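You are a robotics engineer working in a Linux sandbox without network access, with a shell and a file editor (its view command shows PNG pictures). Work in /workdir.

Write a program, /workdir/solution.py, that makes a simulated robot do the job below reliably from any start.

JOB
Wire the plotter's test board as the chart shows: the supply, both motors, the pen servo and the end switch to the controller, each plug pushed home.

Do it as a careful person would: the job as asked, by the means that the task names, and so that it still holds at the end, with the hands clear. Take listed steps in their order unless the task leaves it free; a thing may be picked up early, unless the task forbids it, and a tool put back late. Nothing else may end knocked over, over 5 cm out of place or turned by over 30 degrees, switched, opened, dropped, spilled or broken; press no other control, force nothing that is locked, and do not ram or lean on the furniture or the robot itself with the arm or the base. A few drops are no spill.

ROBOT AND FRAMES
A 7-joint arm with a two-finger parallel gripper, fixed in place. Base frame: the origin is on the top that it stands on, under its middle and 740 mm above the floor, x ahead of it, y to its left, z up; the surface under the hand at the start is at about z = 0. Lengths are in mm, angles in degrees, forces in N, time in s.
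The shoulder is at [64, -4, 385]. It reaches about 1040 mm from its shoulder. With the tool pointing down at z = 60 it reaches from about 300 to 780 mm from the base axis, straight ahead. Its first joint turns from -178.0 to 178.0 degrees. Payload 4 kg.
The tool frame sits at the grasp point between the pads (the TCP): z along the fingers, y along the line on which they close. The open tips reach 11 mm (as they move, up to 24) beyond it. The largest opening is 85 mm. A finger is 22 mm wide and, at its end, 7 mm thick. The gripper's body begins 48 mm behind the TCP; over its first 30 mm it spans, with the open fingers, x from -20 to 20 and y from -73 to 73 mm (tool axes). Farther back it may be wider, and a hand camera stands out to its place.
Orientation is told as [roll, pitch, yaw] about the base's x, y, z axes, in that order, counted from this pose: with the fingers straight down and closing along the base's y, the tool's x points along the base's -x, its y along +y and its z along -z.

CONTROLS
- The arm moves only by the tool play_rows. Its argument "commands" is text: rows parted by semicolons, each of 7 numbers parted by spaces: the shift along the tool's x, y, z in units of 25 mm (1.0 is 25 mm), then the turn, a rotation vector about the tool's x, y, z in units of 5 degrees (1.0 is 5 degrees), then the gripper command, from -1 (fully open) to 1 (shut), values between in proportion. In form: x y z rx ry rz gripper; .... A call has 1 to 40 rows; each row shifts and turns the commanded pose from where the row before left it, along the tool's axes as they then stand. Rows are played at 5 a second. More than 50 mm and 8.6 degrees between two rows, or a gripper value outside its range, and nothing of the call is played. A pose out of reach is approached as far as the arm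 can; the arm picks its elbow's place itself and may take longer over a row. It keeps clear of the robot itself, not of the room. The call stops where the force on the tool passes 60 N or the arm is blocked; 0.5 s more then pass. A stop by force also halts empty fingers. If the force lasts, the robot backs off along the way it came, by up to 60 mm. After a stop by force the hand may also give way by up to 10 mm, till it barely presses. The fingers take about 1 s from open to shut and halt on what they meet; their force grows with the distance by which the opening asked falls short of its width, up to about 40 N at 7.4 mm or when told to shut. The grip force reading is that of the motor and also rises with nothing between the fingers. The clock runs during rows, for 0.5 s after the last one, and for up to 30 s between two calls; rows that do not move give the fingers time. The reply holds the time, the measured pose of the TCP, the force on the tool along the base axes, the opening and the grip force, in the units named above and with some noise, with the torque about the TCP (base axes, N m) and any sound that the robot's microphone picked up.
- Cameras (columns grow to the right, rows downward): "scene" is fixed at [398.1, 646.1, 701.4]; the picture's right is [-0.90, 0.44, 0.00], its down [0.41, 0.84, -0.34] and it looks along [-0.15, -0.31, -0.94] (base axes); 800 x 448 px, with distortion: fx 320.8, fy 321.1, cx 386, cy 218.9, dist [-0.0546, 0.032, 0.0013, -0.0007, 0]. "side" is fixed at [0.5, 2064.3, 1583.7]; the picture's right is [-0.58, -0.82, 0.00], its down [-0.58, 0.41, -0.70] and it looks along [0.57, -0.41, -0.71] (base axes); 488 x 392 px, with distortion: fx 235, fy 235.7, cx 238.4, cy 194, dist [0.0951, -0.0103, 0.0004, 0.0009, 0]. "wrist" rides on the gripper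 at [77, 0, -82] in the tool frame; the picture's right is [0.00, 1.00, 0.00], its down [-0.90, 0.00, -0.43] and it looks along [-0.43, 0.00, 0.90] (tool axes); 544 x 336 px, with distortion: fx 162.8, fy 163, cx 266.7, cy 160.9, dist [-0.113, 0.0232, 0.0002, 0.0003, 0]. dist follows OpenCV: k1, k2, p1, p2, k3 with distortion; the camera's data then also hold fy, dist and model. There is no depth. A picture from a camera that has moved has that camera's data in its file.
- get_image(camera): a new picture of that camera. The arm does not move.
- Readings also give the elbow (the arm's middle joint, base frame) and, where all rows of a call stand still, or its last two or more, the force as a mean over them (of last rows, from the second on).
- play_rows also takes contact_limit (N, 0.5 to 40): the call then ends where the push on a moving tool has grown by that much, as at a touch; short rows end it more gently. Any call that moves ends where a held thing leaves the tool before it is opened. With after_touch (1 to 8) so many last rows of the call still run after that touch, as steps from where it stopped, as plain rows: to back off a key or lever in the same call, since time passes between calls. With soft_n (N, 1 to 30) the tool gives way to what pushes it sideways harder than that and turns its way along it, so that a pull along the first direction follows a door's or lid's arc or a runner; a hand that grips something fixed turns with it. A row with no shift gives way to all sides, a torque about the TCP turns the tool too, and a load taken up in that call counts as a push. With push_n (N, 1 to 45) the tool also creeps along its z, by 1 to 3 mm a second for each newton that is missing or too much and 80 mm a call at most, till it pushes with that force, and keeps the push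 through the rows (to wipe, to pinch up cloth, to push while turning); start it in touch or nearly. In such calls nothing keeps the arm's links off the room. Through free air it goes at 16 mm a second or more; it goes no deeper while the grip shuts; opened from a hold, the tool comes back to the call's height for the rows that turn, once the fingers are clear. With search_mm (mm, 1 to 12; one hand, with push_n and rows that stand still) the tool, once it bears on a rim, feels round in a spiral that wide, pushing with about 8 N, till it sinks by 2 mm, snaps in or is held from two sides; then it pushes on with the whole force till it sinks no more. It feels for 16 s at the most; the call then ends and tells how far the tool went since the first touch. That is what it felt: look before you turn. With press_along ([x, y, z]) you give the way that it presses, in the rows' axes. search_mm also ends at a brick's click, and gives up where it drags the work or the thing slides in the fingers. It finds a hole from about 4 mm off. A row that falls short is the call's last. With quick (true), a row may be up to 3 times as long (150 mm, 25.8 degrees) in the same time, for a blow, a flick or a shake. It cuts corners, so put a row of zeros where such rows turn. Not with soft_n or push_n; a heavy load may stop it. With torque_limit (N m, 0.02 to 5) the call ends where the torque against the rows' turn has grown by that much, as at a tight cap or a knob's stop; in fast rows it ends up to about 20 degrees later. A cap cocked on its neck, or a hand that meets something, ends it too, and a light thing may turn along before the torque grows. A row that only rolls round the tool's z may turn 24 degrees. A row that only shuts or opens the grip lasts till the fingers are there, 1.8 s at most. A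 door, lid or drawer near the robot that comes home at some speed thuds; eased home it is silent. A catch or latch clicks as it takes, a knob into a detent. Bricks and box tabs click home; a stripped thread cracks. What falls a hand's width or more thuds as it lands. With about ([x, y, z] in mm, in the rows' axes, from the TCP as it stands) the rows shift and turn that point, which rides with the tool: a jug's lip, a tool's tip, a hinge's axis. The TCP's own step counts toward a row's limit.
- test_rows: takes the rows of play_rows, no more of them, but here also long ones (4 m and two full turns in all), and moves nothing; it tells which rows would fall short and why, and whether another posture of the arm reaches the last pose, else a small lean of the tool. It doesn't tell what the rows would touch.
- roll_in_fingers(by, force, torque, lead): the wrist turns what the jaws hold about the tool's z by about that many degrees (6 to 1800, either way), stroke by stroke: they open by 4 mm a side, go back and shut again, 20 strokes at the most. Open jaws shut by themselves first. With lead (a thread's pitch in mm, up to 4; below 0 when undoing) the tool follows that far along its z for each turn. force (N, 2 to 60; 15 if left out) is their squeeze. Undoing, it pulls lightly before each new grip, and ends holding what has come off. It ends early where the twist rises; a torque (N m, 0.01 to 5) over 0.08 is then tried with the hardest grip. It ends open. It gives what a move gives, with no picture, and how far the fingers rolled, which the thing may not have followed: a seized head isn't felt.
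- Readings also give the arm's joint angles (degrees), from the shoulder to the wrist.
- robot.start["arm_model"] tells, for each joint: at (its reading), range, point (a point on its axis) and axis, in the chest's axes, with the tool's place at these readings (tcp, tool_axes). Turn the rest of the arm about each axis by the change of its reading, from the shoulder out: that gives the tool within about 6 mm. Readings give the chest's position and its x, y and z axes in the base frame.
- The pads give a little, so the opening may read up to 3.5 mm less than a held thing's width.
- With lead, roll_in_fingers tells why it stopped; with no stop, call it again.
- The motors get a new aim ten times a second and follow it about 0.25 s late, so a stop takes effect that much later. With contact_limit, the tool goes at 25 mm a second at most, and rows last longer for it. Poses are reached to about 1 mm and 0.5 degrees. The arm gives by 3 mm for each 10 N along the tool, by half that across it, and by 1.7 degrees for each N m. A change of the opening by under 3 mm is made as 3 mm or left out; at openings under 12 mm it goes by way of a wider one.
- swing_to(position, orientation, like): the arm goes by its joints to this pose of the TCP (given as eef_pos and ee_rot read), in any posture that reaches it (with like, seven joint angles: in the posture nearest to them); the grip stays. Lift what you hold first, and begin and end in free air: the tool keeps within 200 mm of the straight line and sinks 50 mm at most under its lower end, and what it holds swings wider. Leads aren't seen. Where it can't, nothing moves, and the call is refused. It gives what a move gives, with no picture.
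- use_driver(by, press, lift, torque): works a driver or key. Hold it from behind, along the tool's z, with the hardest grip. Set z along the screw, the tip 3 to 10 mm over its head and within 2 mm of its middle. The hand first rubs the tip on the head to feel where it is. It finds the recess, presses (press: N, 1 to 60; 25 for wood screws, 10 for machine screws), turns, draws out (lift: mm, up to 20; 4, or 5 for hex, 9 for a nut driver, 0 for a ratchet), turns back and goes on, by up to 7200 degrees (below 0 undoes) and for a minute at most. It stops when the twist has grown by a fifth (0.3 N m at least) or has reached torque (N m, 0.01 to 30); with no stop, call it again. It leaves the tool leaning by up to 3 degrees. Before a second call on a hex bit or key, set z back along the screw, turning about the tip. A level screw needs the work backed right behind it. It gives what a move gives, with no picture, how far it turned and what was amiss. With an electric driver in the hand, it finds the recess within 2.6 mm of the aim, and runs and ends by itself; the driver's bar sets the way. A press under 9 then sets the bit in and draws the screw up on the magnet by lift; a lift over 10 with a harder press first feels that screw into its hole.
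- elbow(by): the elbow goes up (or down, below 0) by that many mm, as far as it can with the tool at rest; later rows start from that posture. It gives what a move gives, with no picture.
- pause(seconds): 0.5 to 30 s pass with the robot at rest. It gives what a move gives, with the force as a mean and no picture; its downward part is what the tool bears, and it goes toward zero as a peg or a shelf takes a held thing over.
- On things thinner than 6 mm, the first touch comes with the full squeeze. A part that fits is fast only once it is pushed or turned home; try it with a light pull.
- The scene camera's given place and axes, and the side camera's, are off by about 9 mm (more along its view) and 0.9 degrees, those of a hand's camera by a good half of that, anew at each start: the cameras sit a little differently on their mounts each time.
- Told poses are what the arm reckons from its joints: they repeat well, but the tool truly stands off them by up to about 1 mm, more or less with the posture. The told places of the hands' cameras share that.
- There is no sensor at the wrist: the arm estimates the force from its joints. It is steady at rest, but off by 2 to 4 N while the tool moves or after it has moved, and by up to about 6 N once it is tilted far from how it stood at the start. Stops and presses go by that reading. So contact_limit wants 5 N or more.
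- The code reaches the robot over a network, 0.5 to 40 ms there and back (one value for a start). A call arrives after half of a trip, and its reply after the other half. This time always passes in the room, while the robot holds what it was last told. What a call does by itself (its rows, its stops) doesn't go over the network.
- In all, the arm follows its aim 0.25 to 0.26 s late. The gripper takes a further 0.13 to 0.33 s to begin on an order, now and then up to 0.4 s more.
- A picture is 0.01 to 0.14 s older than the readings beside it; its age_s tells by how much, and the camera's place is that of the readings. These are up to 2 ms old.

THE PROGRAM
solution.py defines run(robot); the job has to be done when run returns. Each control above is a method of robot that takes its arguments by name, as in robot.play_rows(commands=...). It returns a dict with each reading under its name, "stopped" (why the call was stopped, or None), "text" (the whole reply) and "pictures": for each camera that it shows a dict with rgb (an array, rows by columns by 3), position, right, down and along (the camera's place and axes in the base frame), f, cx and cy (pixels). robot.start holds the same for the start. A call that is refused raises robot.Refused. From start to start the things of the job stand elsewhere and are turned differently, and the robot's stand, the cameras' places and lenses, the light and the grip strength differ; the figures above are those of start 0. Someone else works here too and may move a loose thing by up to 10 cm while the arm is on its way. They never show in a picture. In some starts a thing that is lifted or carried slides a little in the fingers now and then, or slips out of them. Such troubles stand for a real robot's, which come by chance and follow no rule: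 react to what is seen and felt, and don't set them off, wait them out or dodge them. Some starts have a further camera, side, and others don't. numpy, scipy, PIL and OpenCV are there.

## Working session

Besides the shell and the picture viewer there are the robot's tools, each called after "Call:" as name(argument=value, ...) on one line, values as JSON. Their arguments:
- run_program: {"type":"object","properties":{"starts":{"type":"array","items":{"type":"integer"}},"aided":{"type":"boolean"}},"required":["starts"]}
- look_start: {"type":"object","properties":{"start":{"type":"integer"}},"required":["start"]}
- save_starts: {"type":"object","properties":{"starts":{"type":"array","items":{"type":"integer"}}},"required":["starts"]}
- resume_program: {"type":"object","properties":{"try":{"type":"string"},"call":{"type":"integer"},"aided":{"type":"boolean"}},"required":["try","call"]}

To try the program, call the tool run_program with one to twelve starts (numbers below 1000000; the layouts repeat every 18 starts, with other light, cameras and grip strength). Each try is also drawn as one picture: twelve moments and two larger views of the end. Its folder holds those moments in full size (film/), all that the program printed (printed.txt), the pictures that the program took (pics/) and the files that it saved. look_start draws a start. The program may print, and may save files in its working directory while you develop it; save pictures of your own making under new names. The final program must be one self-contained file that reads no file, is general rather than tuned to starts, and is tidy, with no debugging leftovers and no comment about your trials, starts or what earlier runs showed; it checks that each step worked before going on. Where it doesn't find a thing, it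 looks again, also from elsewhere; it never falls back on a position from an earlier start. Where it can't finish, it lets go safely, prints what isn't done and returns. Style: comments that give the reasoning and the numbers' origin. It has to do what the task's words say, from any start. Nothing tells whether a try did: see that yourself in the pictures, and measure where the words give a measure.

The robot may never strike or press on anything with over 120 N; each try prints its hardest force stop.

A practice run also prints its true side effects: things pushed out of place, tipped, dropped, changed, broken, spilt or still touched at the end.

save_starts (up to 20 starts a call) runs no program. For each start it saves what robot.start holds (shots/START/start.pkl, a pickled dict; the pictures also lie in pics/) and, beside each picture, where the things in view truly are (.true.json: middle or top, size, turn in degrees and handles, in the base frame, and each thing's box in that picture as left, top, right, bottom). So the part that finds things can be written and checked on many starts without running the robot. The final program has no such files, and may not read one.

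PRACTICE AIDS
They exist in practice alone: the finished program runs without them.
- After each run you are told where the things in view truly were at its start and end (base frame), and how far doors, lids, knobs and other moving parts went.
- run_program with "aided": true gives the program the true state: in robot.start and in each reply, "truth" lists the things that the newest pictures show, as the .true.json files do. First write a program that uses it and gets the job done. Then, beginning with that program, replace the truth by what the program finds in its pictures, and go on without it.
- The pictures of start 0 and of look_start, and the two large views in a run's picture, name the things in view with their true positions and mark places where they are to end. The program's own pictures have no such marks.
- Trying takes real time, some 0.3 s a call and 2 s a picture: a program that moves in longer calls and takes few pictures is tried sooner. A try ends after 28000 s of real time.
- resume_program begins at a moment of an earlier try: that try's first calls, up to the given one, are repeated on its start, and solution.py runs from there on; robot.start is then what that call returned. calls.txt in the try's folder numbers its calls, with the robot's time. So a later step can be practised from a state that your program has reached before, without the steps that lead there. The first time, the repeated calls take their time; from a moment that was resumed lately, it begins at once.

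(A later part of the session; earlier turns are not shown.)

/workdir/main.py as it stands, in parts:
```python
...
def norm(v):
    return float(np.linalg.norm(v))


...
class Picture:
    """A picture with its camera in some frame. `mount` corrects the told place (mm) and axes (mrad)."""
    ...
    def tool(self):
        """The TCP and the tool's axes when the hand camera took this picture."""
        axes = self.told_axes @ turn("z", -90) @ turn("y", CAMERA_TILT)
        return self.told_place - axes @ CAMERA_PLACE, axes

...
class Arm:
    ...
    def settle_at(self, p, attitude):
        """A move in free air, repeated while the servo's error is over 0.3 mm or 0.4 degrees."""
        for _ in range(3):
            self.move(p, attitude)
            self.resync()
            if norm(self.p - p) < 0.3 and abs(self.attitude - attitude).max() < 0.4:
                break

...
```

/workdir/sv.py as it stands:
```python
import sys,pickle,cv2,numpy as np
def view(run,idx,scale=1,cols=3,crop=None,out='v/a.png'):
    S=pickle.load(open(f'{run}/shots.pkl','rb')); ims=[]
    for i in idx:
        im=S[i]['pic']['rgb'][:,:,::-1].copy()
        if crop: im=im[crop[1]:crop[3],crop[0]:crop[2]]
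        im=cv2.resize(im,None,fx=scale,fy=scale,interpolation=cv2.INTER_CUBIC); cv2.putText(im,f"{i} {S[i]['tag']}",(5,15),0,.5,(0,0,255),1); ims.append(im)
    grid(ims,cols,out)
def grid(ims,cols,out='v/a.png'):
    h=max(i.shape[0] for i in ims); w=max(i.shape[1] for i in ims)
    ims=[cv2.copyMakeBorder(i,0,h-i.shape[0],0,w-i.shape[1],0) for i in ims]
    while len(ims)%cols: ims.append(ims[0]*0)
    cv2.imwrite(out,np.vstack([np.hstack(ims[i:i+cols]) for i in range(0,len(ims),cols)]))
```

View /workdir/runs/022_start34/film.png

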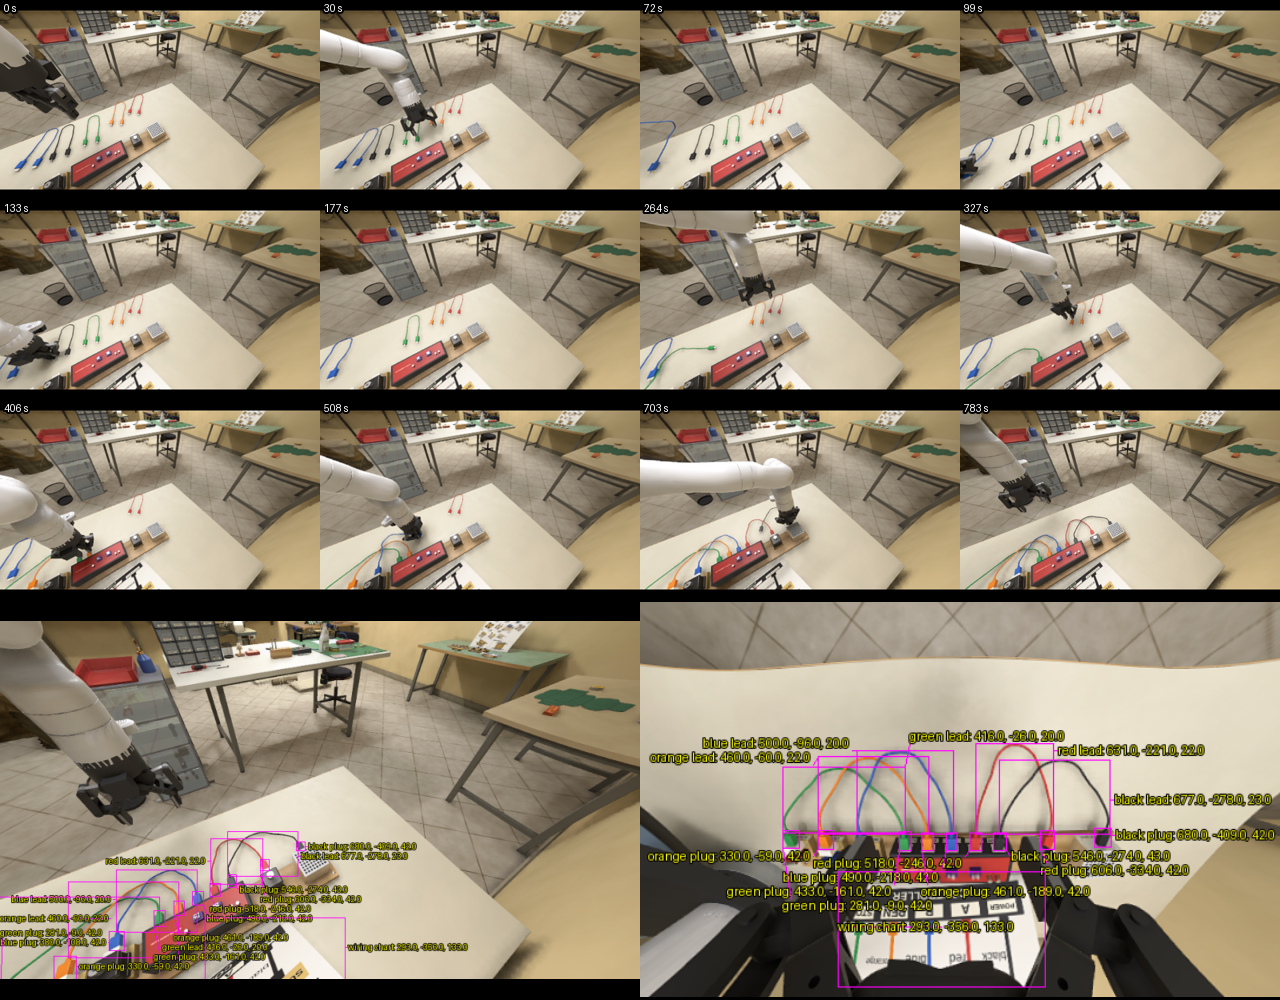

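Call:
run_program(starts=[66,68,69,72,73,89,95,103,107,113,137,155])

```text
start 66: the program ran to its end; ended at 868 s after 466 calls; force stops 0; side effects: none; picture: runs/023_start66/film.png
truly, at the start (base frame, mm): black lead middle [628.0, -72.0, 3.0]; black plug middle [542.0, -120.0, 7.0], turned 102.0 degrees; black plug middle [524.0, -102.0, 7.0], turned 115.0 degrees; red lead middle [826.0, -316.0, 3.0]; red plug middle [761.0, -402.0, 7.0], turned 127.0 degrees; red plug middle [725.0, -354.0, 7.0], turned 127.0 degrees; blue lead middle [392.0, 72.0, 3.0]; blue plug middle [346.0, -26.0, 7.0], turned 139.0 degrees; blue plug middle [301.0, 13.0, 7.0], turned 139.0 degrees; orange lead middle [672.0, -286.0, 3.0]; orange plug middle [620.0, -380.0, 7.0], turned 135.0 degrees; orange plug middle [578.0, -337.0, 7.0], turned 135.0 degrees; green lead middle [613.0, -182.0, 3.0]; green plug middle [537.0, -259.0, 7.0], turned 118.0 degrees; green plug middle [509.0, -206.0, 7.0], turned 122.0 degrees; wiring chart middle [209.0, -367.0, 133.0], turned 129.0 degrees
truly, at the end (base frame, mm): black lead middle [642.0, -314.0, 23.0]; black plug middle [645.0, -444.0, 42.0], turned 135.0 degrees; black plug middle [510.0, -310.0, 42.0], turned 135.0 degrees; red lead middle [596.0, -256.0, 22.0]; red plug middle [571.0, -370.0, 42.0], turned 135.0 degrees; red plug middle [482.0, -281.0, 42.0], turned 135.0 degrees; blue lead middle [466.0, -131.0, 20.0]; blue plug middle [454.0, -253.0, 42.0], turned 135.0 degrees; blue plug middle [345.0, -143.0, 41.0], turned 135.0 degrees; orange lead middle [424.0, -95.0, 21.0]; orange plug middle [426.0, -225.0, 42.0], turned 135.0 degrees; orange plug middle [295.0, -94.0, 42.0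], turned 134.0 degrees; green lead middle [381.0, -62.0, 20.0]; green plug middle [397.0, -196.0, 42.0], turned 135.0 degrees; green plug middle [245.0, -44.0, 42.0], turned 135.0 degrees; wiring chart middle [209.0, -367.0, 133.0], turned 129.0 degrees
All ten plugs are home.

start 68: the program ran to its end; ended at 812 s after 437 calls; force stops 0; side effects: none; picture: runs/023_start68/film.png
truly, at the start (base frame, mm): black lead middle [549.0, -83.0, 3.0]; black plug middle [489.0, -172.0, 7.0], turned 131.0 degrees; black plug middle [450.0, -126.0, 7.0], turned 131.0 degrees; red lead middle [759.0, -285.0, 3.0]; red plug middle [742.0, -392.0, 7.0], turned 155.0 degrees; red plug middle [688.0, -366.0, 7.0], turned 155.0 degrees; blue lead middle [569.0, 90.0, 2.0]; blue plug middle [513.0, -3.0, 7.0], turned 132.0 degrees; blue plug middle [472.0, 42.0, 7.0], turned 132.0 degrees; orange lead middle [697.0, -158.0, 3.0]; orange plug middle [694.0, -266.0, 7.0], turned 163.0 degrees; orange plug middle [637.0, -248.0, 7.0], turned 163.0 degrees; green lead middle [589.0, -38.0, 4.0]; green plug middle [577.0, -142.0, 7.0], turned 156.0 degrees; green plug middle [523.0, -125.0, 7.0], turned 156.0 degrees
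truly, at the end (base frame, mm): black lead middle [677.0, -278.0, 23.0]; black plug middle [680.0, -409.0, 42.0], turned 135.0 degrees; black plug middle [546.0, -274.0, 42.0], turned 135.0 degrees; red lead middle [631.0, -221.0, 22.0]; red plug middle [606.0, -334.0, 42.0], turned 135.0 degrees; red plug middle [518.0, -246.0, 42.0], turned 135.0 degrees; blue lead middle [501.0, -95.0, 22.0]; blue plug middle [489.0, -218.0, 42.0], turned 135.0 degrees; blue plug middle [380.0, -108.0, 42.0], turned 135.0 degrees; orange lead middle [460.0, -60.0, 21.0]; orange plug middle [461.0, -189.0, 42.0], turned 136.0 degrees; orange plug middle [330.0, -59.0, 42.0], turned 135.0 degrees; green lead middle [416.0, -27.0, 20.0]; green plug middle [433.0, -161.0, 43.0], turned 135.0 degrees; green plug middle [281.0, -9.0, 42.0], turned 135.0 degrees; wiring chart middle [240.0, -363.0, 133.0], turned 128.0 degrees
All ten plugs are home.

start 69: the program ran to its end; ended at 801 s after 447 calls; force stops 0; side effects: none; picture: runs/023_start69/film.png
truly, at the start (base frame, mm): black lead middle [437.0, -310.0, 3.0]; black plug middle [348.0, -336.0, 7.0], turned 110.0 degrees; black plug middle [327.0, -280.0, 7.0], turned 110.0 degrees; red lead middle [557.0, -706.0, 2.0]; red plug middle [475.0, -776.0, 7.0], turned 114.0 degrees; red plug middle [450.0, -721.0, 7.0], turned 114.0 degrees; blue lead middle [582.0, -233.0, -1.0]; blue plug middle [487.0, -285.0, 7.0], turned 102.0 degrees; blue plug middle [474.0, -226.0, 7.0], turned 102.0 degrees; orange lead middle [461.0, -668.0, 3.0]; orange plug middle [354.0, -695.0, 7.0], turned 83.0 degrees; orange plug middle [362.0, -636.0, 7.0], turned 83.0 degrees; green lead middle [470.0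, -462.0, 3.0]; green plug middle [391.0, -535.0, 7.0], turned 116.0 degrees; green plug middle [365.0, -482.0, 7.0], turned 116.0 degrees; wiring chart middle [10.0, -476.0, 133.0], turned 93.0 degrees
truly, at the end (base frame, mm): black lead middle [380.0, -685.0, 22.0]; black plug middle [292.0, -770.0, 42.0], turned 91.0 degrees; black plug middle [292.0, -580.0, 42.0], turned 90.0 degrees; red lead middle [390.0, -602.0, 21.0]; red plug middle [292.0, -665.0, 42.0], turned 90.0 degrees; red plug middle [292.0, -540.0, 42.0], turned 90.0 degrees; blue lead middle [387.0, -421.0, 22.0]; blue plug middle [292.0, -500.0, 42.0], turned 90.0 degrees; blue plug middle [292.0, -345.0, 42.0], turned 90.0 degrees; orange lead middle [382.0, -363.0, 20.0]; orange plug middle [292.0, -460.0, 42.0], turned 90.0 degrees; orange plug middle [292.0, -275.0, 42.0], turned 90.0 degrees; green lead middle [376.0, -313.0, 20.0]; green plug middle [292.0, -420.0, 42.0], turned 90.0 degrees; green plug middle [292.0, -205.0, 42.0], turned 89.0 degrees; wiring chart middle [10.0, -476.0, 133.0], turned 93.0 degrees
All ten plugs are home.

start 72: the program ran to its end; ended at 869 s after 464 calls; force stops 0; side effects: none; picture: runs/023_start72/film.png
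truly, at the start (base frame, mm): black lead middle [464.0, 360.0, 3.0]; black plug middle [449.0, 253.0, 7.0], turned 157.0 degrees; black plug middle [394.0, 278.0, 7.0], turned 156.0 degrees; red lead middle [759.0, 460.0, 2.0]; red plug middle [768.0, 353.0, 7.0], turned 168.0 degrees; red plug middle [709.0, 365.0, 7.0], turned 168.0 degrees; blue lead middle [313.0, 353.0, 3.0]; blue plug middle [280.0, 250.0, 7.0], turned 146.0 degrees; blue plug middle [230.0, 284.0, 7.0], turned 146.0 degrees; orange lead middle [740.0, 331.0, 3.0]; orange plug middle [714.0, 226.0, 7.0], turned 150.0 degrees; orange plug middle [662.0, 256.0, 7.0], turned 150.0 degrees; green lead middle [526.0, 379.0, 4.0]; green plug middle [549.0, 274.0, 7.0], turned 177.0 degrees; green plug middle [491.0, 278.0, 7.0], turned 177.0 degrees
truly, at the end (base frame, mm): black lead middle [675.0, 281.0, 21.0]; black plug middle [770.0, 192.0, 42.0], turned -180.0 degrees; black plug middle [580.0, 192.0, 43.0], turned -180.0 degrees; red lead middle [603.0, 288.0, 19.0]; red plug middle [665.0, 192.0, 42.0], turned -180.0 degrees; red plug middle [540.0, 192.0, 42.0], turned 180.0 degrees; blue lead middle [421.0, 286.0, 20.0]; blue plug middle [500.0, 192.0, 42.0], turned -180.0 degrees; blue plug middle [345.0, 192.0, 42.0], turned 180.0 degrees; orange lead middle [367.0, 282.0, 20.0]; orange plug middle [460.0, 192.0, 42.0], turned -180.0 degrees; orange plug middle [275.0, 192.0, 42.0], turned 180.0 degrees; green lead middle [313.0, 276.0, 22.0]; green plug middle [420.0, 192.0, 42.0], turned -180.0 degrees; green plug middle [205.0, 192.0, 42.0], turned 180.0 degrees; wiring chart middle [505.0, -66.0, 133.0], turned -170.0 degrees
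All ten plugs are home.

start 73: the program ran to its end; ended at 778 s after 431 calls; force stops 0; side effects: none; picture: runs/023_start73/film.png
truly, at the start (base frame, mm): black lead middle [400.0, 105.0, 3.0]; black plug middle [382.0, -2.0, 7.0], turned 154.0 degrees; black plug middle [328.0, 24.0, 7.0], turned 154.0 degrees; red lead middle [776.0, -313.0, 3.0]; red plug middle [689.0, -377.0, 7.0], turned 110.0 degrees; red plug middle [669.0, -320.0, 7.0], turned 110.0 degrees; blue lead middle [351.0, 179.0, 3.0]; blue plug middle [274.0, 104.0, 7.0], turned 118.0 degrees; blue plug middle [246.0, 157.0, 7.0], turned 118.0 degrees; orange lead middle [552.0, -66.0, 3.0]; orange plug middle [555.0, -174.0, 7.0], turned 165.0 degrees; orange plug middle [497.0, -159.0, 7.0], turned 165.0 degrees; green lead middle [488.0, -9.0, 3.0]; green plug middle [455.0, -111.0, 7.0], turned 146.0 degrees; green plug middle [405.0, -78.0, 7.0], turned 146.0 degrees
truly, at the end (base frame, mm): black lead middle [606.0, -208.0, 22.0]; black plug middle [609.0, -338.0, 42.0], turned 135.0 degrees; black plug middle [475.0, -204.0, 43.0], turned 135.0 degrees; red lead middle [561.0, -150.0, 22.0]; red plug middle [535.0, -263.0, 42.0], turned 135.0 degrees; red plug middle [447.0, -175.0, 42.0], turned 135.0 degrees; blue lead middle [431.0, -25.0, 21.0]; blue plug middle [419.0, -147.0, 42.0], turned 135.0 degrees; blue plug middle [309.0, -37.0, 42.0], turned 135.0 degrees; orange lead middle [390.0, 11.0, 22.0]; orange plug middle [390.0, -118.0, 42.0], turned 135.0 degrees; orange plug middle [260.0, 12.0, 42.0], turned 135.0 degrees; green lead middle [345.0, 45.0, 21.0]; green plug middle [362.0, -90.0, 42.0], turned 135.0 degrees; green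 plug middle [210.0, 62.0, 42.0], turned 135.0 degrees; wiring chart middle [282.0, -373.0, 133.0], turned 139.0 degrees
All ten plugs are home.

start 89: the program ran to its end; ended at 885 s after 462 calls; force stops 0; side effects: none; picture: runs/023_start89/film.png
truly, at the start (base frame, mm): black lead middle [571.0, -1.0, 3.0]; black plug middle [504.0, -86.0, 7.0], turned 126.0 degrees; black plug middle [469.0, -37.0, 7.0], turned 126.0 degrees; red lead middle [790.0, -196.0, 3.0]; red plug middle [799.0, -303.0, 7.0], turned 169.0 degrees; red plug middle [740.0, -291.0, 7.0], turned 169.0 degrees; blue lead middle [504.0, 114.0, 3.0]; blue plug middle [453.0, 19.0, 7.0], turned 135.0 degrees; blue plug middle [410.0, 61.0, 7.0], turned 135.0 degrees; orange lead middle [659.0, -19.0, 3.0]; orange plug middle [660.0, -127.0, 7.0], turned 164.0 degrees; orange plug middle [602.0, -111.0, 7.0], turned 164.0 degrees; green lead middle [613.0, -92.0, 3.0]; green plug middle [559.0, -172.0, 7.0], turned 139.0 degrees; green plug middle [514.0, -132.0, 7.0], turned 139.0 degrees; wiring chart middle [275.0, -364.0, 133.0], turned 132.0 degrees
truly, at the end (base frame, mm): black lead middle [677.0, -279.0, 23.0]; black plug middle [680.0, -409.0, 42.0], turned 135.0 degrees; black plug middle [546.0, -275.0, 43.0], turned 135.0 degrees; red lead middle [631.0, -221.0, 22.0]; red plug middle [606.0, -334.0, 42.0], turned 135.0 degrees; red plug middle [517.0, -246.0, 42.0], turned 135.0 degrees; blue lead middle [501.0, -96.0, 20.0]; blue plug middle [489.0, -217.0, 43.0], turned 135.0 degrees; blue plug middle [380.0, -108.0, 42.0], turned 135.0 degrees; orange lead middle [459.0, -61.0, 20.0]; orange plug middle [461.0, -189.0, 42.0],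 turned 135.0 degrees; orange plug middle [330.0, -59.0, 42.0], turned 135.0 degrees; green lead middle [416.0, -35.0, 21.0]; green plug middle [433.0, -161.0, 42.0], turned 135.0 degrees; green plug middle [281.0, -9.0, 42.0], turned 135.0 degrees; wiring chart middle [275.0, -364.0, 133.0], turned 132.0 degrees
All ten plugs are home.

start 95: the program ran to its end; ended at 853 s after 467 calls; force stops 0; side effects: none; picture: runs/023_start95/film.png
truly, at the start (base frame, mm): black lead middle [534.0, 5.0, 3.0]; black plug middle [470.0, -83.0, 7.0], turned 131.0 degrees; black plug middle [434.0, -36.0, 7.0], turned 128.0 degrees; red lead middle [797.0, -231.0, 4.0]; red plug middle [785.0, -337.0, 7.0], turned 160.0 degrees; red plug middle [730.0, -316.0, 7.0], turned 156.0 degrees; blue lead middle [488.0, 132.0, 3.0]; blue plug middle [417.0, 51.0, 7.0], turned 123.0 degrees; blue plug middle [385.0, 101.0, 7.0], turned 123.0 degrees; orange lead middle [711.0, -236.0, 3.0]; orange plug middle [628.0, -303.0, 7.0], turned 112.0 degrees; orange plug middle [603.0, -249.0, 7.0], turned 112.0 degrees; green lead middle [537.0, -29.0, 4.0]; green plug middle [549.0, -135.0, 7.0], turned 167.0 degrees; green plug middle [489.0, -126.0, 7.0], turned 169.0 degrees; wiring chart middle [225.0, -342.0, 133.0], turned 145.0 degrees
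truly, at the end (base frame, mm): black lead middle [677.0, -278.0, 22.0]; black plug middle [680.0, -409.0, 42.0], turned 135.0 degrees; black plug middle [546.0, -274.0, 42.0], turned 135.0 degrees; red lead middle [631.0, -221.0, 21.0]; red plug middle [606.0, -334.0, 42.0], turned 135.0 degrees; red plug middle [518.0, -246.0, 42.0], turned 135.0 degrees; blue lead middle [502.0, -96.0, 21.0]; blue plug middle [489.0, -217.0, 42.0], turned 135.0 degrees; blue plug middle [380.0, -108.0, 42.0], turned 135.0 degrees; orange lead middle [460.0, -60.0, 20.0]; orange plug middle [461.0, -189.0, 42.0], turned 135.0 degrees; orange plug middle [330.0, -59.0, 42.0], turned 135.0 degrees; green lead middle [416.0, -27.0, 19.0]; green plug middle [433.0, -161.0, 42.0], turned 135.0 degrees; green plug middle [281.0, -9.0, 41.0], turned 135.0 degrees; wiring chart middle [225.0, -342.0, 133.0], turned 145.0 degrees
All ten plugs are home.

start 103: the program ran to its end; ended at 769 s after 424 calls; force stops 0; side effects: none; picture: runs/023_start103/film.png
truly, at the start (base frame, mm): black lead middle [457.0, 107.0, 4.0]; black plug middle [434.0, 9.0, 7.0], turned 147.0 degrees; black plug middle [382.0, 23.0, 7.0], turned 151.0 degrees; red lead middle [763.0, -134.0, 3.0]; red plug middle [714.0, -230.0, 7.0], turned 137.0 degrees; red plug middle [670.0, -189.0, 7.0], turned 137.0 degrees; blue lead middle [423.0, 104.0, 4.0]; blue plug middle [327.0, 60.0, 7.0], turned 99.0 degrees; blue plug middle [315.0, 118.0, 7.0], turned 100.0 degrees; orange lead middle [641.0, -34.0, 5.0]; orange plug middle [625.0, -140.0, 7.0], turned 156.0 degrees; orange plug middle [570.0, -116.0, 7.0], turned 153.0 degrees; green lead middle [604.0, -1.0, 3.0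]; green plug middle [524.0, -74.0, 7.0], turned 117.0 degrees; green plug middle [499.0, -19.0, 7.0], turned 115.0 degrees; wiring chart middle [347.0, -375.0, 133.0], turned 130.0 degrees
truly, at the end (base frame, mm): black lead middle [641.0, -172.0, 22.0]; black plug middle [645.0, -303.0, 42.0], turned 135.0 degrees; black plug middle [510.0, -168.0, 42.0], turned 135.0 degrees; red lead middle [596.0, -115.0, 22.0]; red plug middle [571.0, -228.0, 42.0], turned 135.0 degrees; red plug middle [482.0, -140.0, 42.0], turned 135.0 degrees; blue lead middle [465.0, 11.0, 22.0]; blue plug middle [454.0, -112.0, 42.0], turned 135.0 degrees; blue plug middle [344.0, -2.0, 42.0], turned 135.0 degrees; orange lead middle [425.0, 46.0, 22.0]; orange plug middle [426.0, -83.0, 42.0], turned 135.0 degrees; orange plug middle [295.0, 47.0, 42.0], turned 134.0 degrees; green lead middle [380.0, 80.0, 20.0]; green plug middle [397.0, -55.0, 42.0], turned 135.0 degrees; green plug middle [245.0, 97.0, 42.0], turned 135.0 degrees; wiring chart middle [347.0, -375.0, 133.0], turned 130.0 degrees
All ten plugs are home.

start 107: the program ran to its end; ended at 996 s after 537 calls; force stops 0; side effects: none; picture: runs/023_start107/film.png
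truly, at the start (base frame, mm): black lead middle [571.0, 0.0, 3.0]; black plug middle [504.0, -86.0, 7.0], turned 126.0 degrees; black plug middle [469.0, -37.0, 7.0], turned 126.0 degrees; red lead middle [790.0, -195.0, 3.0]; red plug middle [799.0, -303.0, 7.0], turned 169.0 degrees; red plug middle [740.0, -291.0, 7.0], turned 169.0 degrees; blue lead middle [504.0, 114.0, 3.0]; blue plug middle [453.0, 19.0, 7.0], turned 135.0 degrees; blue plug middle [410.0, 61.0, 7.0], turned 135.0 degrees; orange lead middle [659.0, -19.0, 3.0]; orange plug middle [660.0, -127.0, 7.0], turned 164.0 degrees; orange plug middle [602.0, -110.0, 7.0], turned 164.0 degrees; green lead middle [613.0, -92.0, 3.0]; green plug middle [559.0, -172.0, 7.0], turned 139.0 degrees; green plug middle [514.0, -132.0, 7.0], turned 139.0 degrees; wiring chart middle [275.0, -364.0, 133.0], turned 132.0 degrees
truly, at the end (base frame, mm): black lead middle [677.0, -278.0, 23.0]; black plug middle [680.0, -409.0, 42.0], turned 136.0 degrees; black plug middle [546.0, -274.0, 42.0], turned 135.0 degrees; red lead middle [631.0, -221.0, 22.0]; red plug middle [606.0, -334.0, 42.0], turned 135.0 degrees; red plug middle [518.0, -246.0, 42.0], turned 135.0 degrees; blue lead middle [500.0, -96.0, 19.0]; blue plug middle [489.0, -217.0, 42.0], turned 135.0 degrees; blue plug middle [380.0, -108.0, 42.0], turned 135.0 degrees; orange lead middle [459.0, -61.0, 20.0]; orange plug middle [461.0, -189.0, 42.0], turned 135.0 degrees; orange plug middle [331.0, -59.0, 42.0], turned 134.0 degrees; green lead middle [416.0, -34.0, 21.0]; green plug middle [433.0, -161.0, 42.0], turned 135.0 degrees; green plug middle [281.0, -9.0, 42.0], turned 135.0 degrees; wiring chart middle [275.0, -364.0, 133.0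], turned 132.0 degrees
All ten plugs are home.

start 113: the program ran to its end; ended at 879 s after 475 calls; force stops 0; side effects: none; picture: runs/023_start113/film.png
truly, at the start (base frame, mm): black lead middle [534.0, 5.0, 3.0]; black plug middle [470.0, -83.0, 7.0], turned 131.0 degrees; black plug middle [434.0, -36.0, 7.0], turned 128.0 degrees; red lead middle [797.0, -231.0, 4.0]; red plug middle [785.0, -337.0, 7.0], turned 160.0 degrees; red plug middle [730.0, -316.0, 7.0], turned 156.0 degrees; blue lead middle [488.0, 132.0, 3.0]; blue plug middle [417.0, 51.0, 7.0], turned 123.0 degrees; blue plug middle [385.0, 101.0, 7.0], turned 123.0 degrees; orange lead middle [711.0, -236.0, 3.0]; orange plug middle [628.0, -303.0, 7.0], turned 112.0 degrees; orange plug middle [603.0, -249.0, 7.0], turned 112.0 degrees; green lead middle [537.0, -29.0, 4.0]; green plug middle [549.0, -135.0, 7.0], turned 167.0 degrees; green plug middle [489.0, -126.0, 7.0], turned 169.0 degrees; wiring chart middle [225.0, -342.0, 133.0], turned 145.0 degrees
truly, at the end (base frame, mm): black lead middle [677.0, -278.0, 23.0]; black plug middle [680.0, -409.0, 42.0], turned 135.0 degrees; black plug middle [546.0, -274.0, 42.0], turned 135.0 degrees; red lead middle [632.0, -221.0, 22.0]; red plug middle [606.0, -334.0, 42.0], turned 135.0 degrees; red plug middle [518.0, -246.0, 42.0], turned 135.0 degrees; blue lead middle [502.0, -96.0, 21.0]; blue plug middle [490.0, -218.0, 42.0], turned 135.0 degrees; blue plug middle [380.0, -108.0, 42.0], turned 135.0 degrees; orange lead middle [459.0, -60.0, 20.0]; orange plug middle [461.0, -189.0, 42.0], turned 135.0 degrees; orange plug middle [330.0, -59.0, 42.0], turned 135.0 degrees; green lead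 middle [415.0, -27.0, 19.0]; green plug middle [433.0, -161.0, 42.0], turned 135.0 degrees; green plug middle [281.0, -9.0, 42.0], turned 135.0 degrees; wiring chart middle [225.0, -342.0, 133.0], turned 145.0 degrees
All ten plugs are home.

start 137: the program ran to its end; ended at 768 s after 419 calls; force stops 0; side effects: none; picture: runs/023_start137/film.png
truly, at the start (base frame, mm): black lead middle [312.0, 472.0, 3.0]; black plug middle [343.0, 368.0, 7.0], turned 180.0 degrees; black plug middle [283.0, 368.0, 7.0], turned 180.0 degrees; red lead middle [668.0, 524.0, 3.0]; red plug middle [708.0, 423.0, 7.0], turned -175.0 degrees; red plug middle [648.0, 418.0, 7.0], turned -175.0 degrees; blue lead middle [198.0, 462.0, 3.0]; blue plug middle [194.0, 354.0, 7.0], turned 161.0 degrees; blue plug middle [137.0, 374.0, 7.0], turned 161.0 degrees; orange lead middle [575.0, 526.0, 3.0]; orange plug middle [583.0, 419.0, 7.0], turned 168.0 degrees; orange plug middle [524.0, 431.0, 7.0], turned 168.0 degrees; green lead middle [436.0, 468.0, 3.0]; green plug middle [481.0, 370.0, 7.0], turned -172.0 degrees; green plug middle [422.0, 361.0, 7.0], turned -172.0 degrees; wiring chart middle [390.0, 18.0, 133.0], turned 179.0 degrees
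truly, at the end (base frame, mm): black lead middle [625.0, 382.0, 20.0]; black plug middle [720.0, 292.0, 42.0], turned -180.0 degrees; black plug middle [530.0, 292.0, 41.0], turned -180.0 degrees; red lead middle [552.0, 390.0, 21.0]; red plug middle [615.0, 292.0, 41.0], turned -180.0 degrees; red plug middle [490.0, 292.0, 42.0], turned 180.0 degrees; blue lead middle [372.0, 386.0, 20.0]; blue plug middle [450.0, 292.0, 42.0], turned -180.0 degrees; blue plug middle [295.0, 292.0, 42.0], turned 180.0 degrees; orange lead middle [318.0, 383.0, 22.0]; orange plug middle [410.0, 292.0, 42.0], turned -180.0 degrees; orange plug middle [225.0, 292.0, 42.0], turned 180.0 degrees; green lead middle [262.0, 376.0, 20.0]; green plug middle [370.0, 292.0, 42.0], turned -180.0 degrees; green plug middle [155.0, 292.0, 42.0], turned 180.0 degrees; wiring chart middle [390.0, 18.0, 133.0], turned 179.0 degrees
All ten plugs are home.

start 155: the program ran to its end; ended at 823 s after 458 calls; force stops 0; side effects: none; picture: runs/023_start155/film.png
truly, at the start (base frame, mm): black lead middle [312.0, 472.0, 3.0]; black plug middle [343.0, 368.0, 7.0], turned 180.0 degrees; black plug middle [283.0, 368.0, 7.0], turned 180.0 degrees; red lead middle [668.0, 524.0, 3.0]; red plug middle [708.0, 423.0, 7.0], turned -175.0 degrees; red plug middle [648.0, 418.0, 7.0], turned -175.0 degrees; blue lead middle [198.0, 462.0, 3.0]; blue plug middle [194.0, 354.0, 7.0], turned 161.0 degrees; blue plug middle [137.0, 374.0, 7.0], turned 161.0 degrees; orange lead middle [575.0, 526.0, 3.0]; orange plug middle [583.0, 419.0, 7.0], turned 168.0 degrees; orange plug middle [524.0, 431.0, 7.0], turned 168.0 degrees; green lead middle [436.0, 468.0, 3.0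]; green plug middle [481.0, 370.0, 7.0], turned -172.0 degrees; green plug middle [422.0, 361.0, 7.0], turned -172.0 degrees; wiring chart middle [390.0, 18.0, 133.0], turned 179.0 degrees
truly, at the end (base frame, mm): black lead middle [625.0, 381.0, 22.0]; black plug middle [720.0, 292.0, 42.0], turned -180.0 degrees; black plug middle [530.0, 292.0, 42.0], turned -180.0 degrees; red lead middle [552.0, 391.0, 20.0]; red plug middle [615.0, 293.0, 41.0], turned -179.0 degrees; red plug middle [490.0, 292.0, 42.0], turned 180.0 degrees; blue lead middle [371.0, 386.0, 20.0]; blue plug middle [450.0, 292.0, 42.0], turned -180.0 degrees; blue plug middle [295.0, 292.0, 42.0], turned 180.0 degrees; orange lead middle [318.0, 383.0, 21.0]; orange plug middle [410.0, 292.0, 42.0], turned -180.0 degrees; orange plug middle [225.0, 292.0, 41.0], turned 180.0 degrees; green lead middle [263.0, 376.0, 19.0]; green plug middle [370.0, 292.0, 41.0], turned -180.0 degrees; green plug middle [155.0, 292.0, 41.0], turned 180.0 degrees; wiring chart middle [390.0, 18.0, 133.0], turned 179.0 degrees
All ten plugs are home.
```

```bash
cd /workdir && cat runs/02[23]_start*/calls.txt | cut -d' ' -f4- | sort | uniq -c | sort -rn | head; cat runs/022_start34/pics/480_wrist.json | head -c 600; echo; python3 - <<'EOF'
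import glob,cv2,json,numpy as np
from sv import grid
ims=[]
for run in sorted(glob.glob('runs/022_*')+glob.glob('runs/023_*'),key=lambda r:int(r.split('start')[1])):
    f=sorted(glob.glob(run+'/pics/*_wrist.png'))[-1]
    im=cv2.imread(f)[110:240,100:444]; im=cv2.resize(im,None,fx=1.2,fy=1.2,interpolation=cv2.INTER_CUBIC)
    cv2.putText(im,run.split('_')[1],(4,14),0,.5,(255,0,255),1); ims.append(im)
grid(ims,4,'v/a.png')
F=sorted(glob.glob('runs/023_start155/pics/*_wrist.png'))[-7:-1]
grid([cv2.resize(cv2.imread(f)[110:200,150:394],None,fx=3.2,fy=3.2,interpolation=cv2.INTER_CUBIC) for f in F],2,'v/b.png')
EOF
```

```text
   8248 play_rows
   1709 get_image
    269 pause
     23 swing_to
{"position": [645.4, -62.8, 302.1], "right": [0.704, -0.7102, 0.0019], "down": [-0.6431, -0.6363, 0.4261], "along": [-0.3014, -0.3013, -0.9047], "f": 162.8, "cx": 266.7, "cy": 160.9, "fy": 163.0, "dist": [-0.113, 0.0232, 0.0002, 0.0003, 0], "model": "radial", "age_s": 0.044}
```

View /workdir/v/a.png

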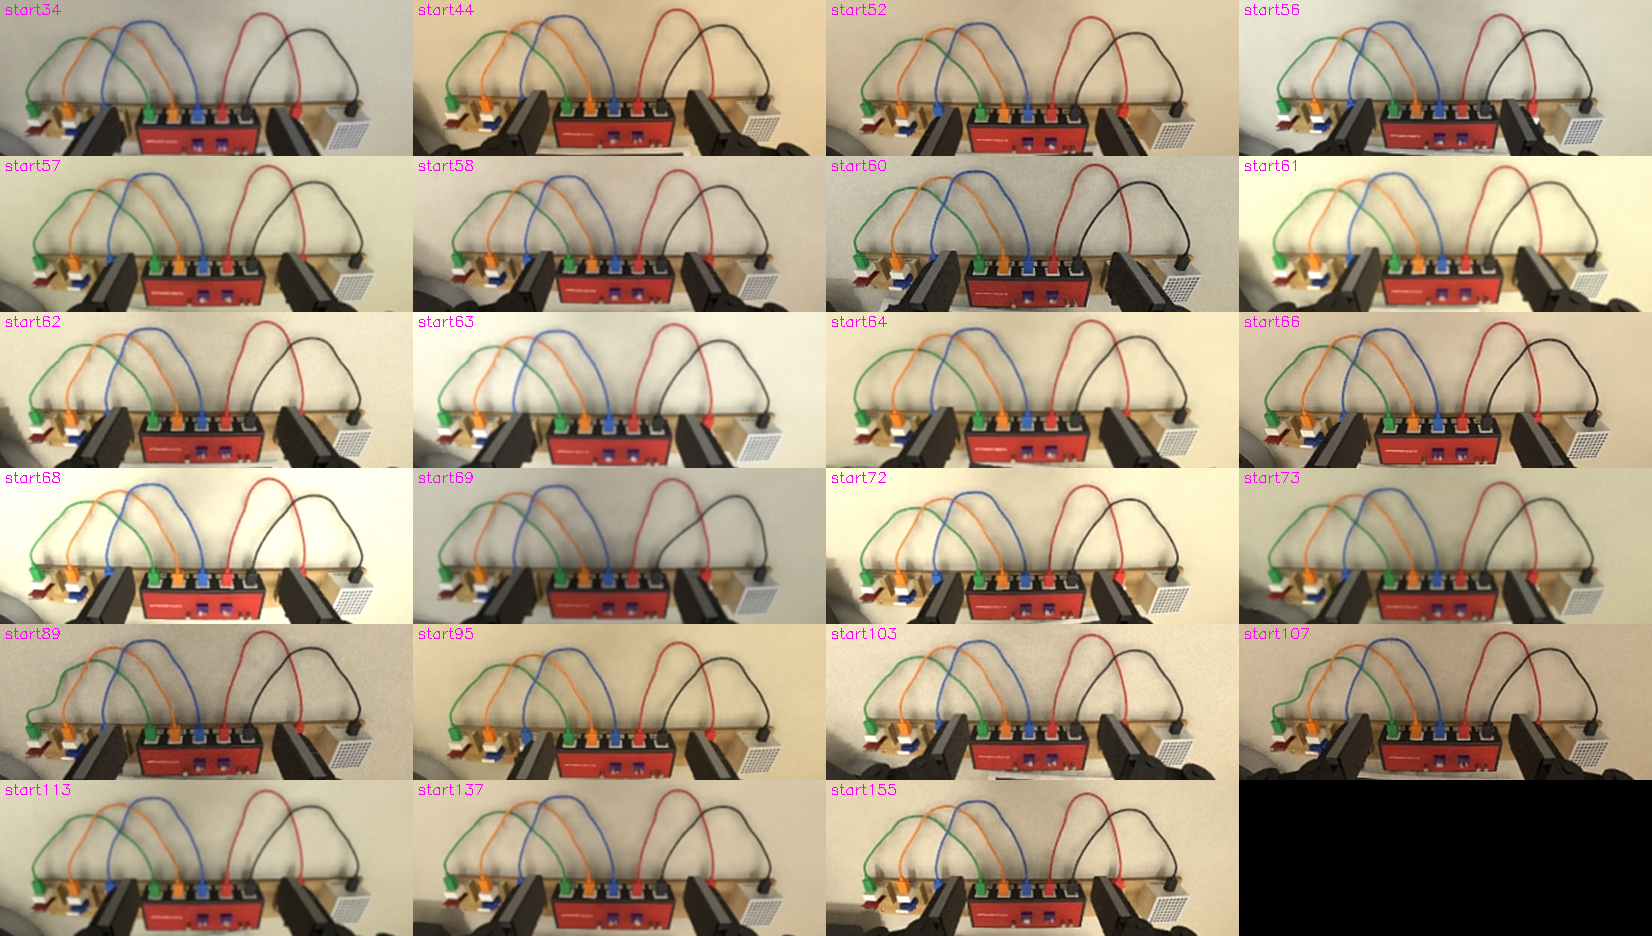

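View /workdir/v/b.png

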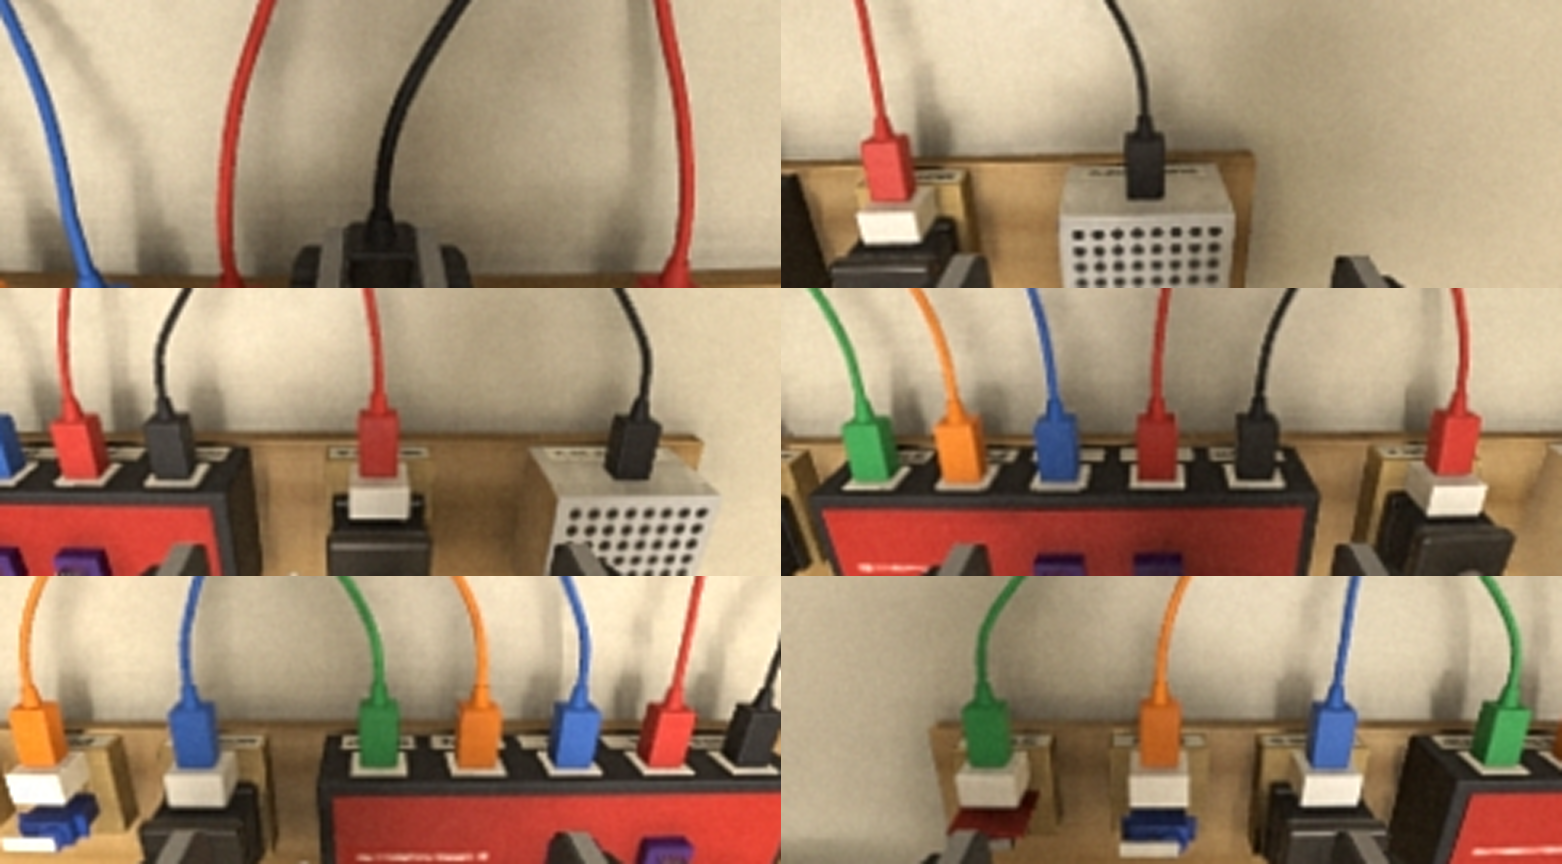

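```bash
cd /workdir && python3 - <<'EOF'
import glob,cv2,json,numpy as np
from sv import grid
from main import *
ims=[]
def load(f):
    d=json.load(open(f[:-3]+'json')); d['rgb']=cv2.imread(f)[:,:,::-1]; return Picture(d)
for run in sorted(glob.glob('runs/022_*')+glob.glob('runs/023_*'),key=lambda r:int(r.split('start')[1])):
    F=sorted(glob.glob(run+'/pics/*_wrist.png'))[7:]; T=[load(f).tool()[0] for f in F]
    ins=[(f,t) for f,t in zip(F,T) if t[2]<72]
    rep=[a for k,a in enumerate(ins[:-1]) if any(norm(a[1]-b[1])<22 for b in ins[k+1:])]
    hang=[f for f,t in zip(F,T) if t[2]>380]
    surveys=sum(abs(t[2]-200)<4 for t in T)/3
    print(run[5:],'L',int(run.split('start')[1])%18,'inserts',len(ins),'repeated',len(rep),'hang looks',len(hang),'surveys',round(surveys,1))
    for f,t in rep:
        im=cv2.resize(cv2.imread(f)[130:280,200:340],None,fx=1.9,fy=1.9,interpolation=cv2.INTER_CUBIC); cv2.putText(im,run.split('_')[1]+' '+f.split('/')[-1][:3],(4,14),0,.5,(255,0,255),1); ims.append(im)
grid(ims,6,'v/a.png')
out=[]
for run in ('runs/023_start89','runs/023_start107'):
    F=sorted(glob.glob(run+'/pics/*_wrist.png')); S=[f for f in F if abs(load(f).tool()[0][2]-200)<4]
    for f in S[1::3][:4]:
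        im=cv2.imread(f)[50:230,60:484].copy(); cv2.putText(im,run.split('_')[1]+' '+f.split('/')[-1][:3],(4,14),0,.5,(255,0,255),1); out.append(im)
grid(out,4,'v/b.png')
EOF
```

```text
022_start34 L 16 inserts 10 repeated 0 hang looks 0 surveys 12.0
022_start44 L 8 inserts 10 repeated 0 hang looks 0 surveys 12.0
022_start52 L 16 inserts 11 repeated 1 hang looks 0 surveys 13.0
022_start56 L 2 inserts 10 repeated 0 hang looks 0 surveys 11.0
022_start57 L 3 inserts 10 repeated 0 hang looks 0 surveys 12.0
022_start58 L 4 inserts 10 repeated 0 hang looks 0 surveys 12.0
022_start60 L 6 inserts 10 repeated 0 hang looks 0 surveys 13.0
022_start61 L 7 inserts 10 repeated 0 hang looks 0 surveys 12.0
022_start62 L 8 inserts 10 repeated 0 hang looks 0 surveys 12.0
022_start63 L 9 inserts 10 repeated 0 hang looks 0 surveys 12.0
022_start64 L 10 inserts 10 repeated 0 hang looks 0 surveys 12.0
023_start66 L 12 inserts 10 repeated 0 hang looks 0 surveys 12.0
023_start68 L 14 inserts 10 repeated 0 hang looks 0 surveys 12.0
023_start69 L 15 inserts 10 repeated 0 hang looks 0 surveys 13.0
023_start72 L 0 inserts 10 repeated 0 hang looks 0 surveys 13.0
023_start73 L 1 inserts 10 repeated 0 hang looks 0 surveys 12.0
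023_start89 L 17 inserts 10 repeated 0 hang looks 0 surveys 13.0
023_start95 L 5 inserts 10 repeated 0 hang looks 0 surveys 13.0
023_start103 L 13 inserts 10 repeated 0 hang looks 0 surveys 12.0
023_start107 L 17 inserts 11 repeated 1 hang looks 0 surveys 14.0
023_start113 L 5 inserts 10 repeated 0 hang looks 0 surveys 13.0
023_start137 L 11 inserts 10 repeated 0 hang looks 0 surveys 12.0
023_start155 L 11 inserts 10 repeated 0 hang looks 0 surveys 12.0
```

View /workdir/v/a.png

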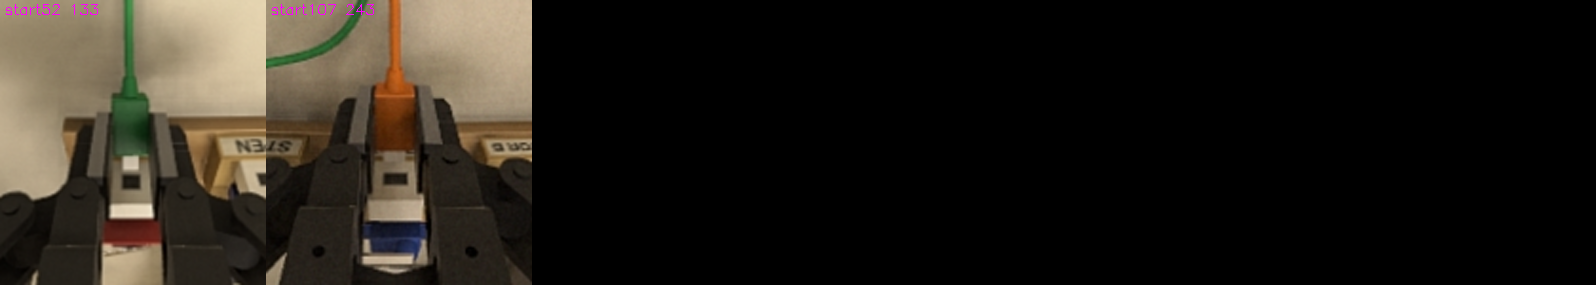

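View /workdir/v/b.png

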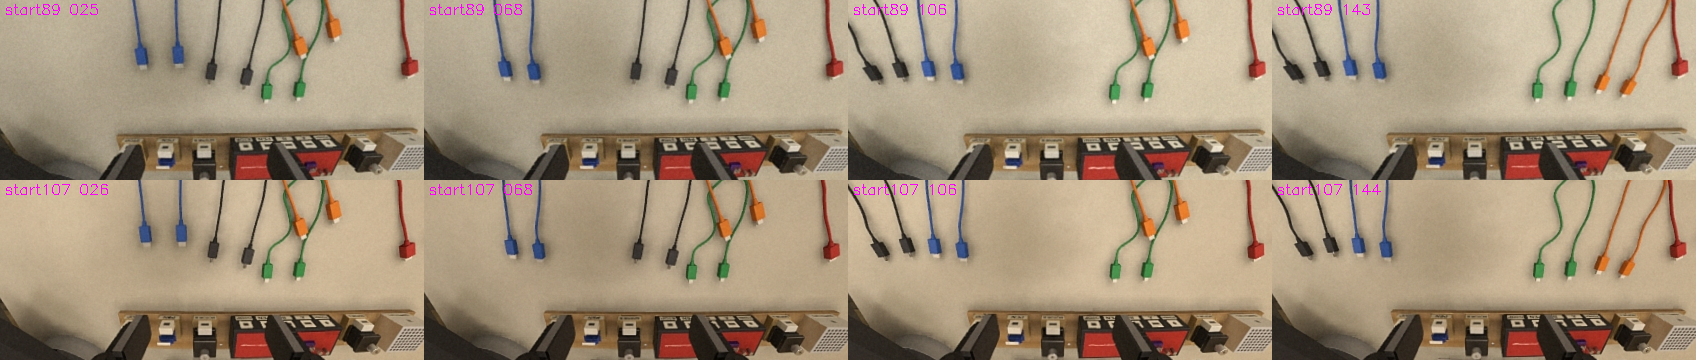

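```bash
cd /workdir && ls runs/023_start107/pics | grep png | awk -F_ '$1>225 && $1<345' | tr '\n' ' '; echo; ls runs/022_start52/pics | grep png | awk -F_ '$1>125 && $1<170' | tr '\n' ' '; echo; for r in runs/022_* runs/023_*; do cmp -s solution.py $r/solution.py || echo differs $r; done; cmp solution.py main.py && echo "solution.py is the tested file"; grep -c "import dev\|sys.path\|open(" solution.py
```

```text
243_wrist.png 291_wrist.png 300_wrist.png 302_wrist.png 304_wrist.png 306_wrist.png 318_wrist.png 334_wrist.png 336_wrist.png 338_wrist.png 340_wrist.png 
133_wrist.png 136_wrist.png 145_wrist.png 147_wrist.png 149_wrist.png 152_wrist.png 
solution.py is the tested file
0
```

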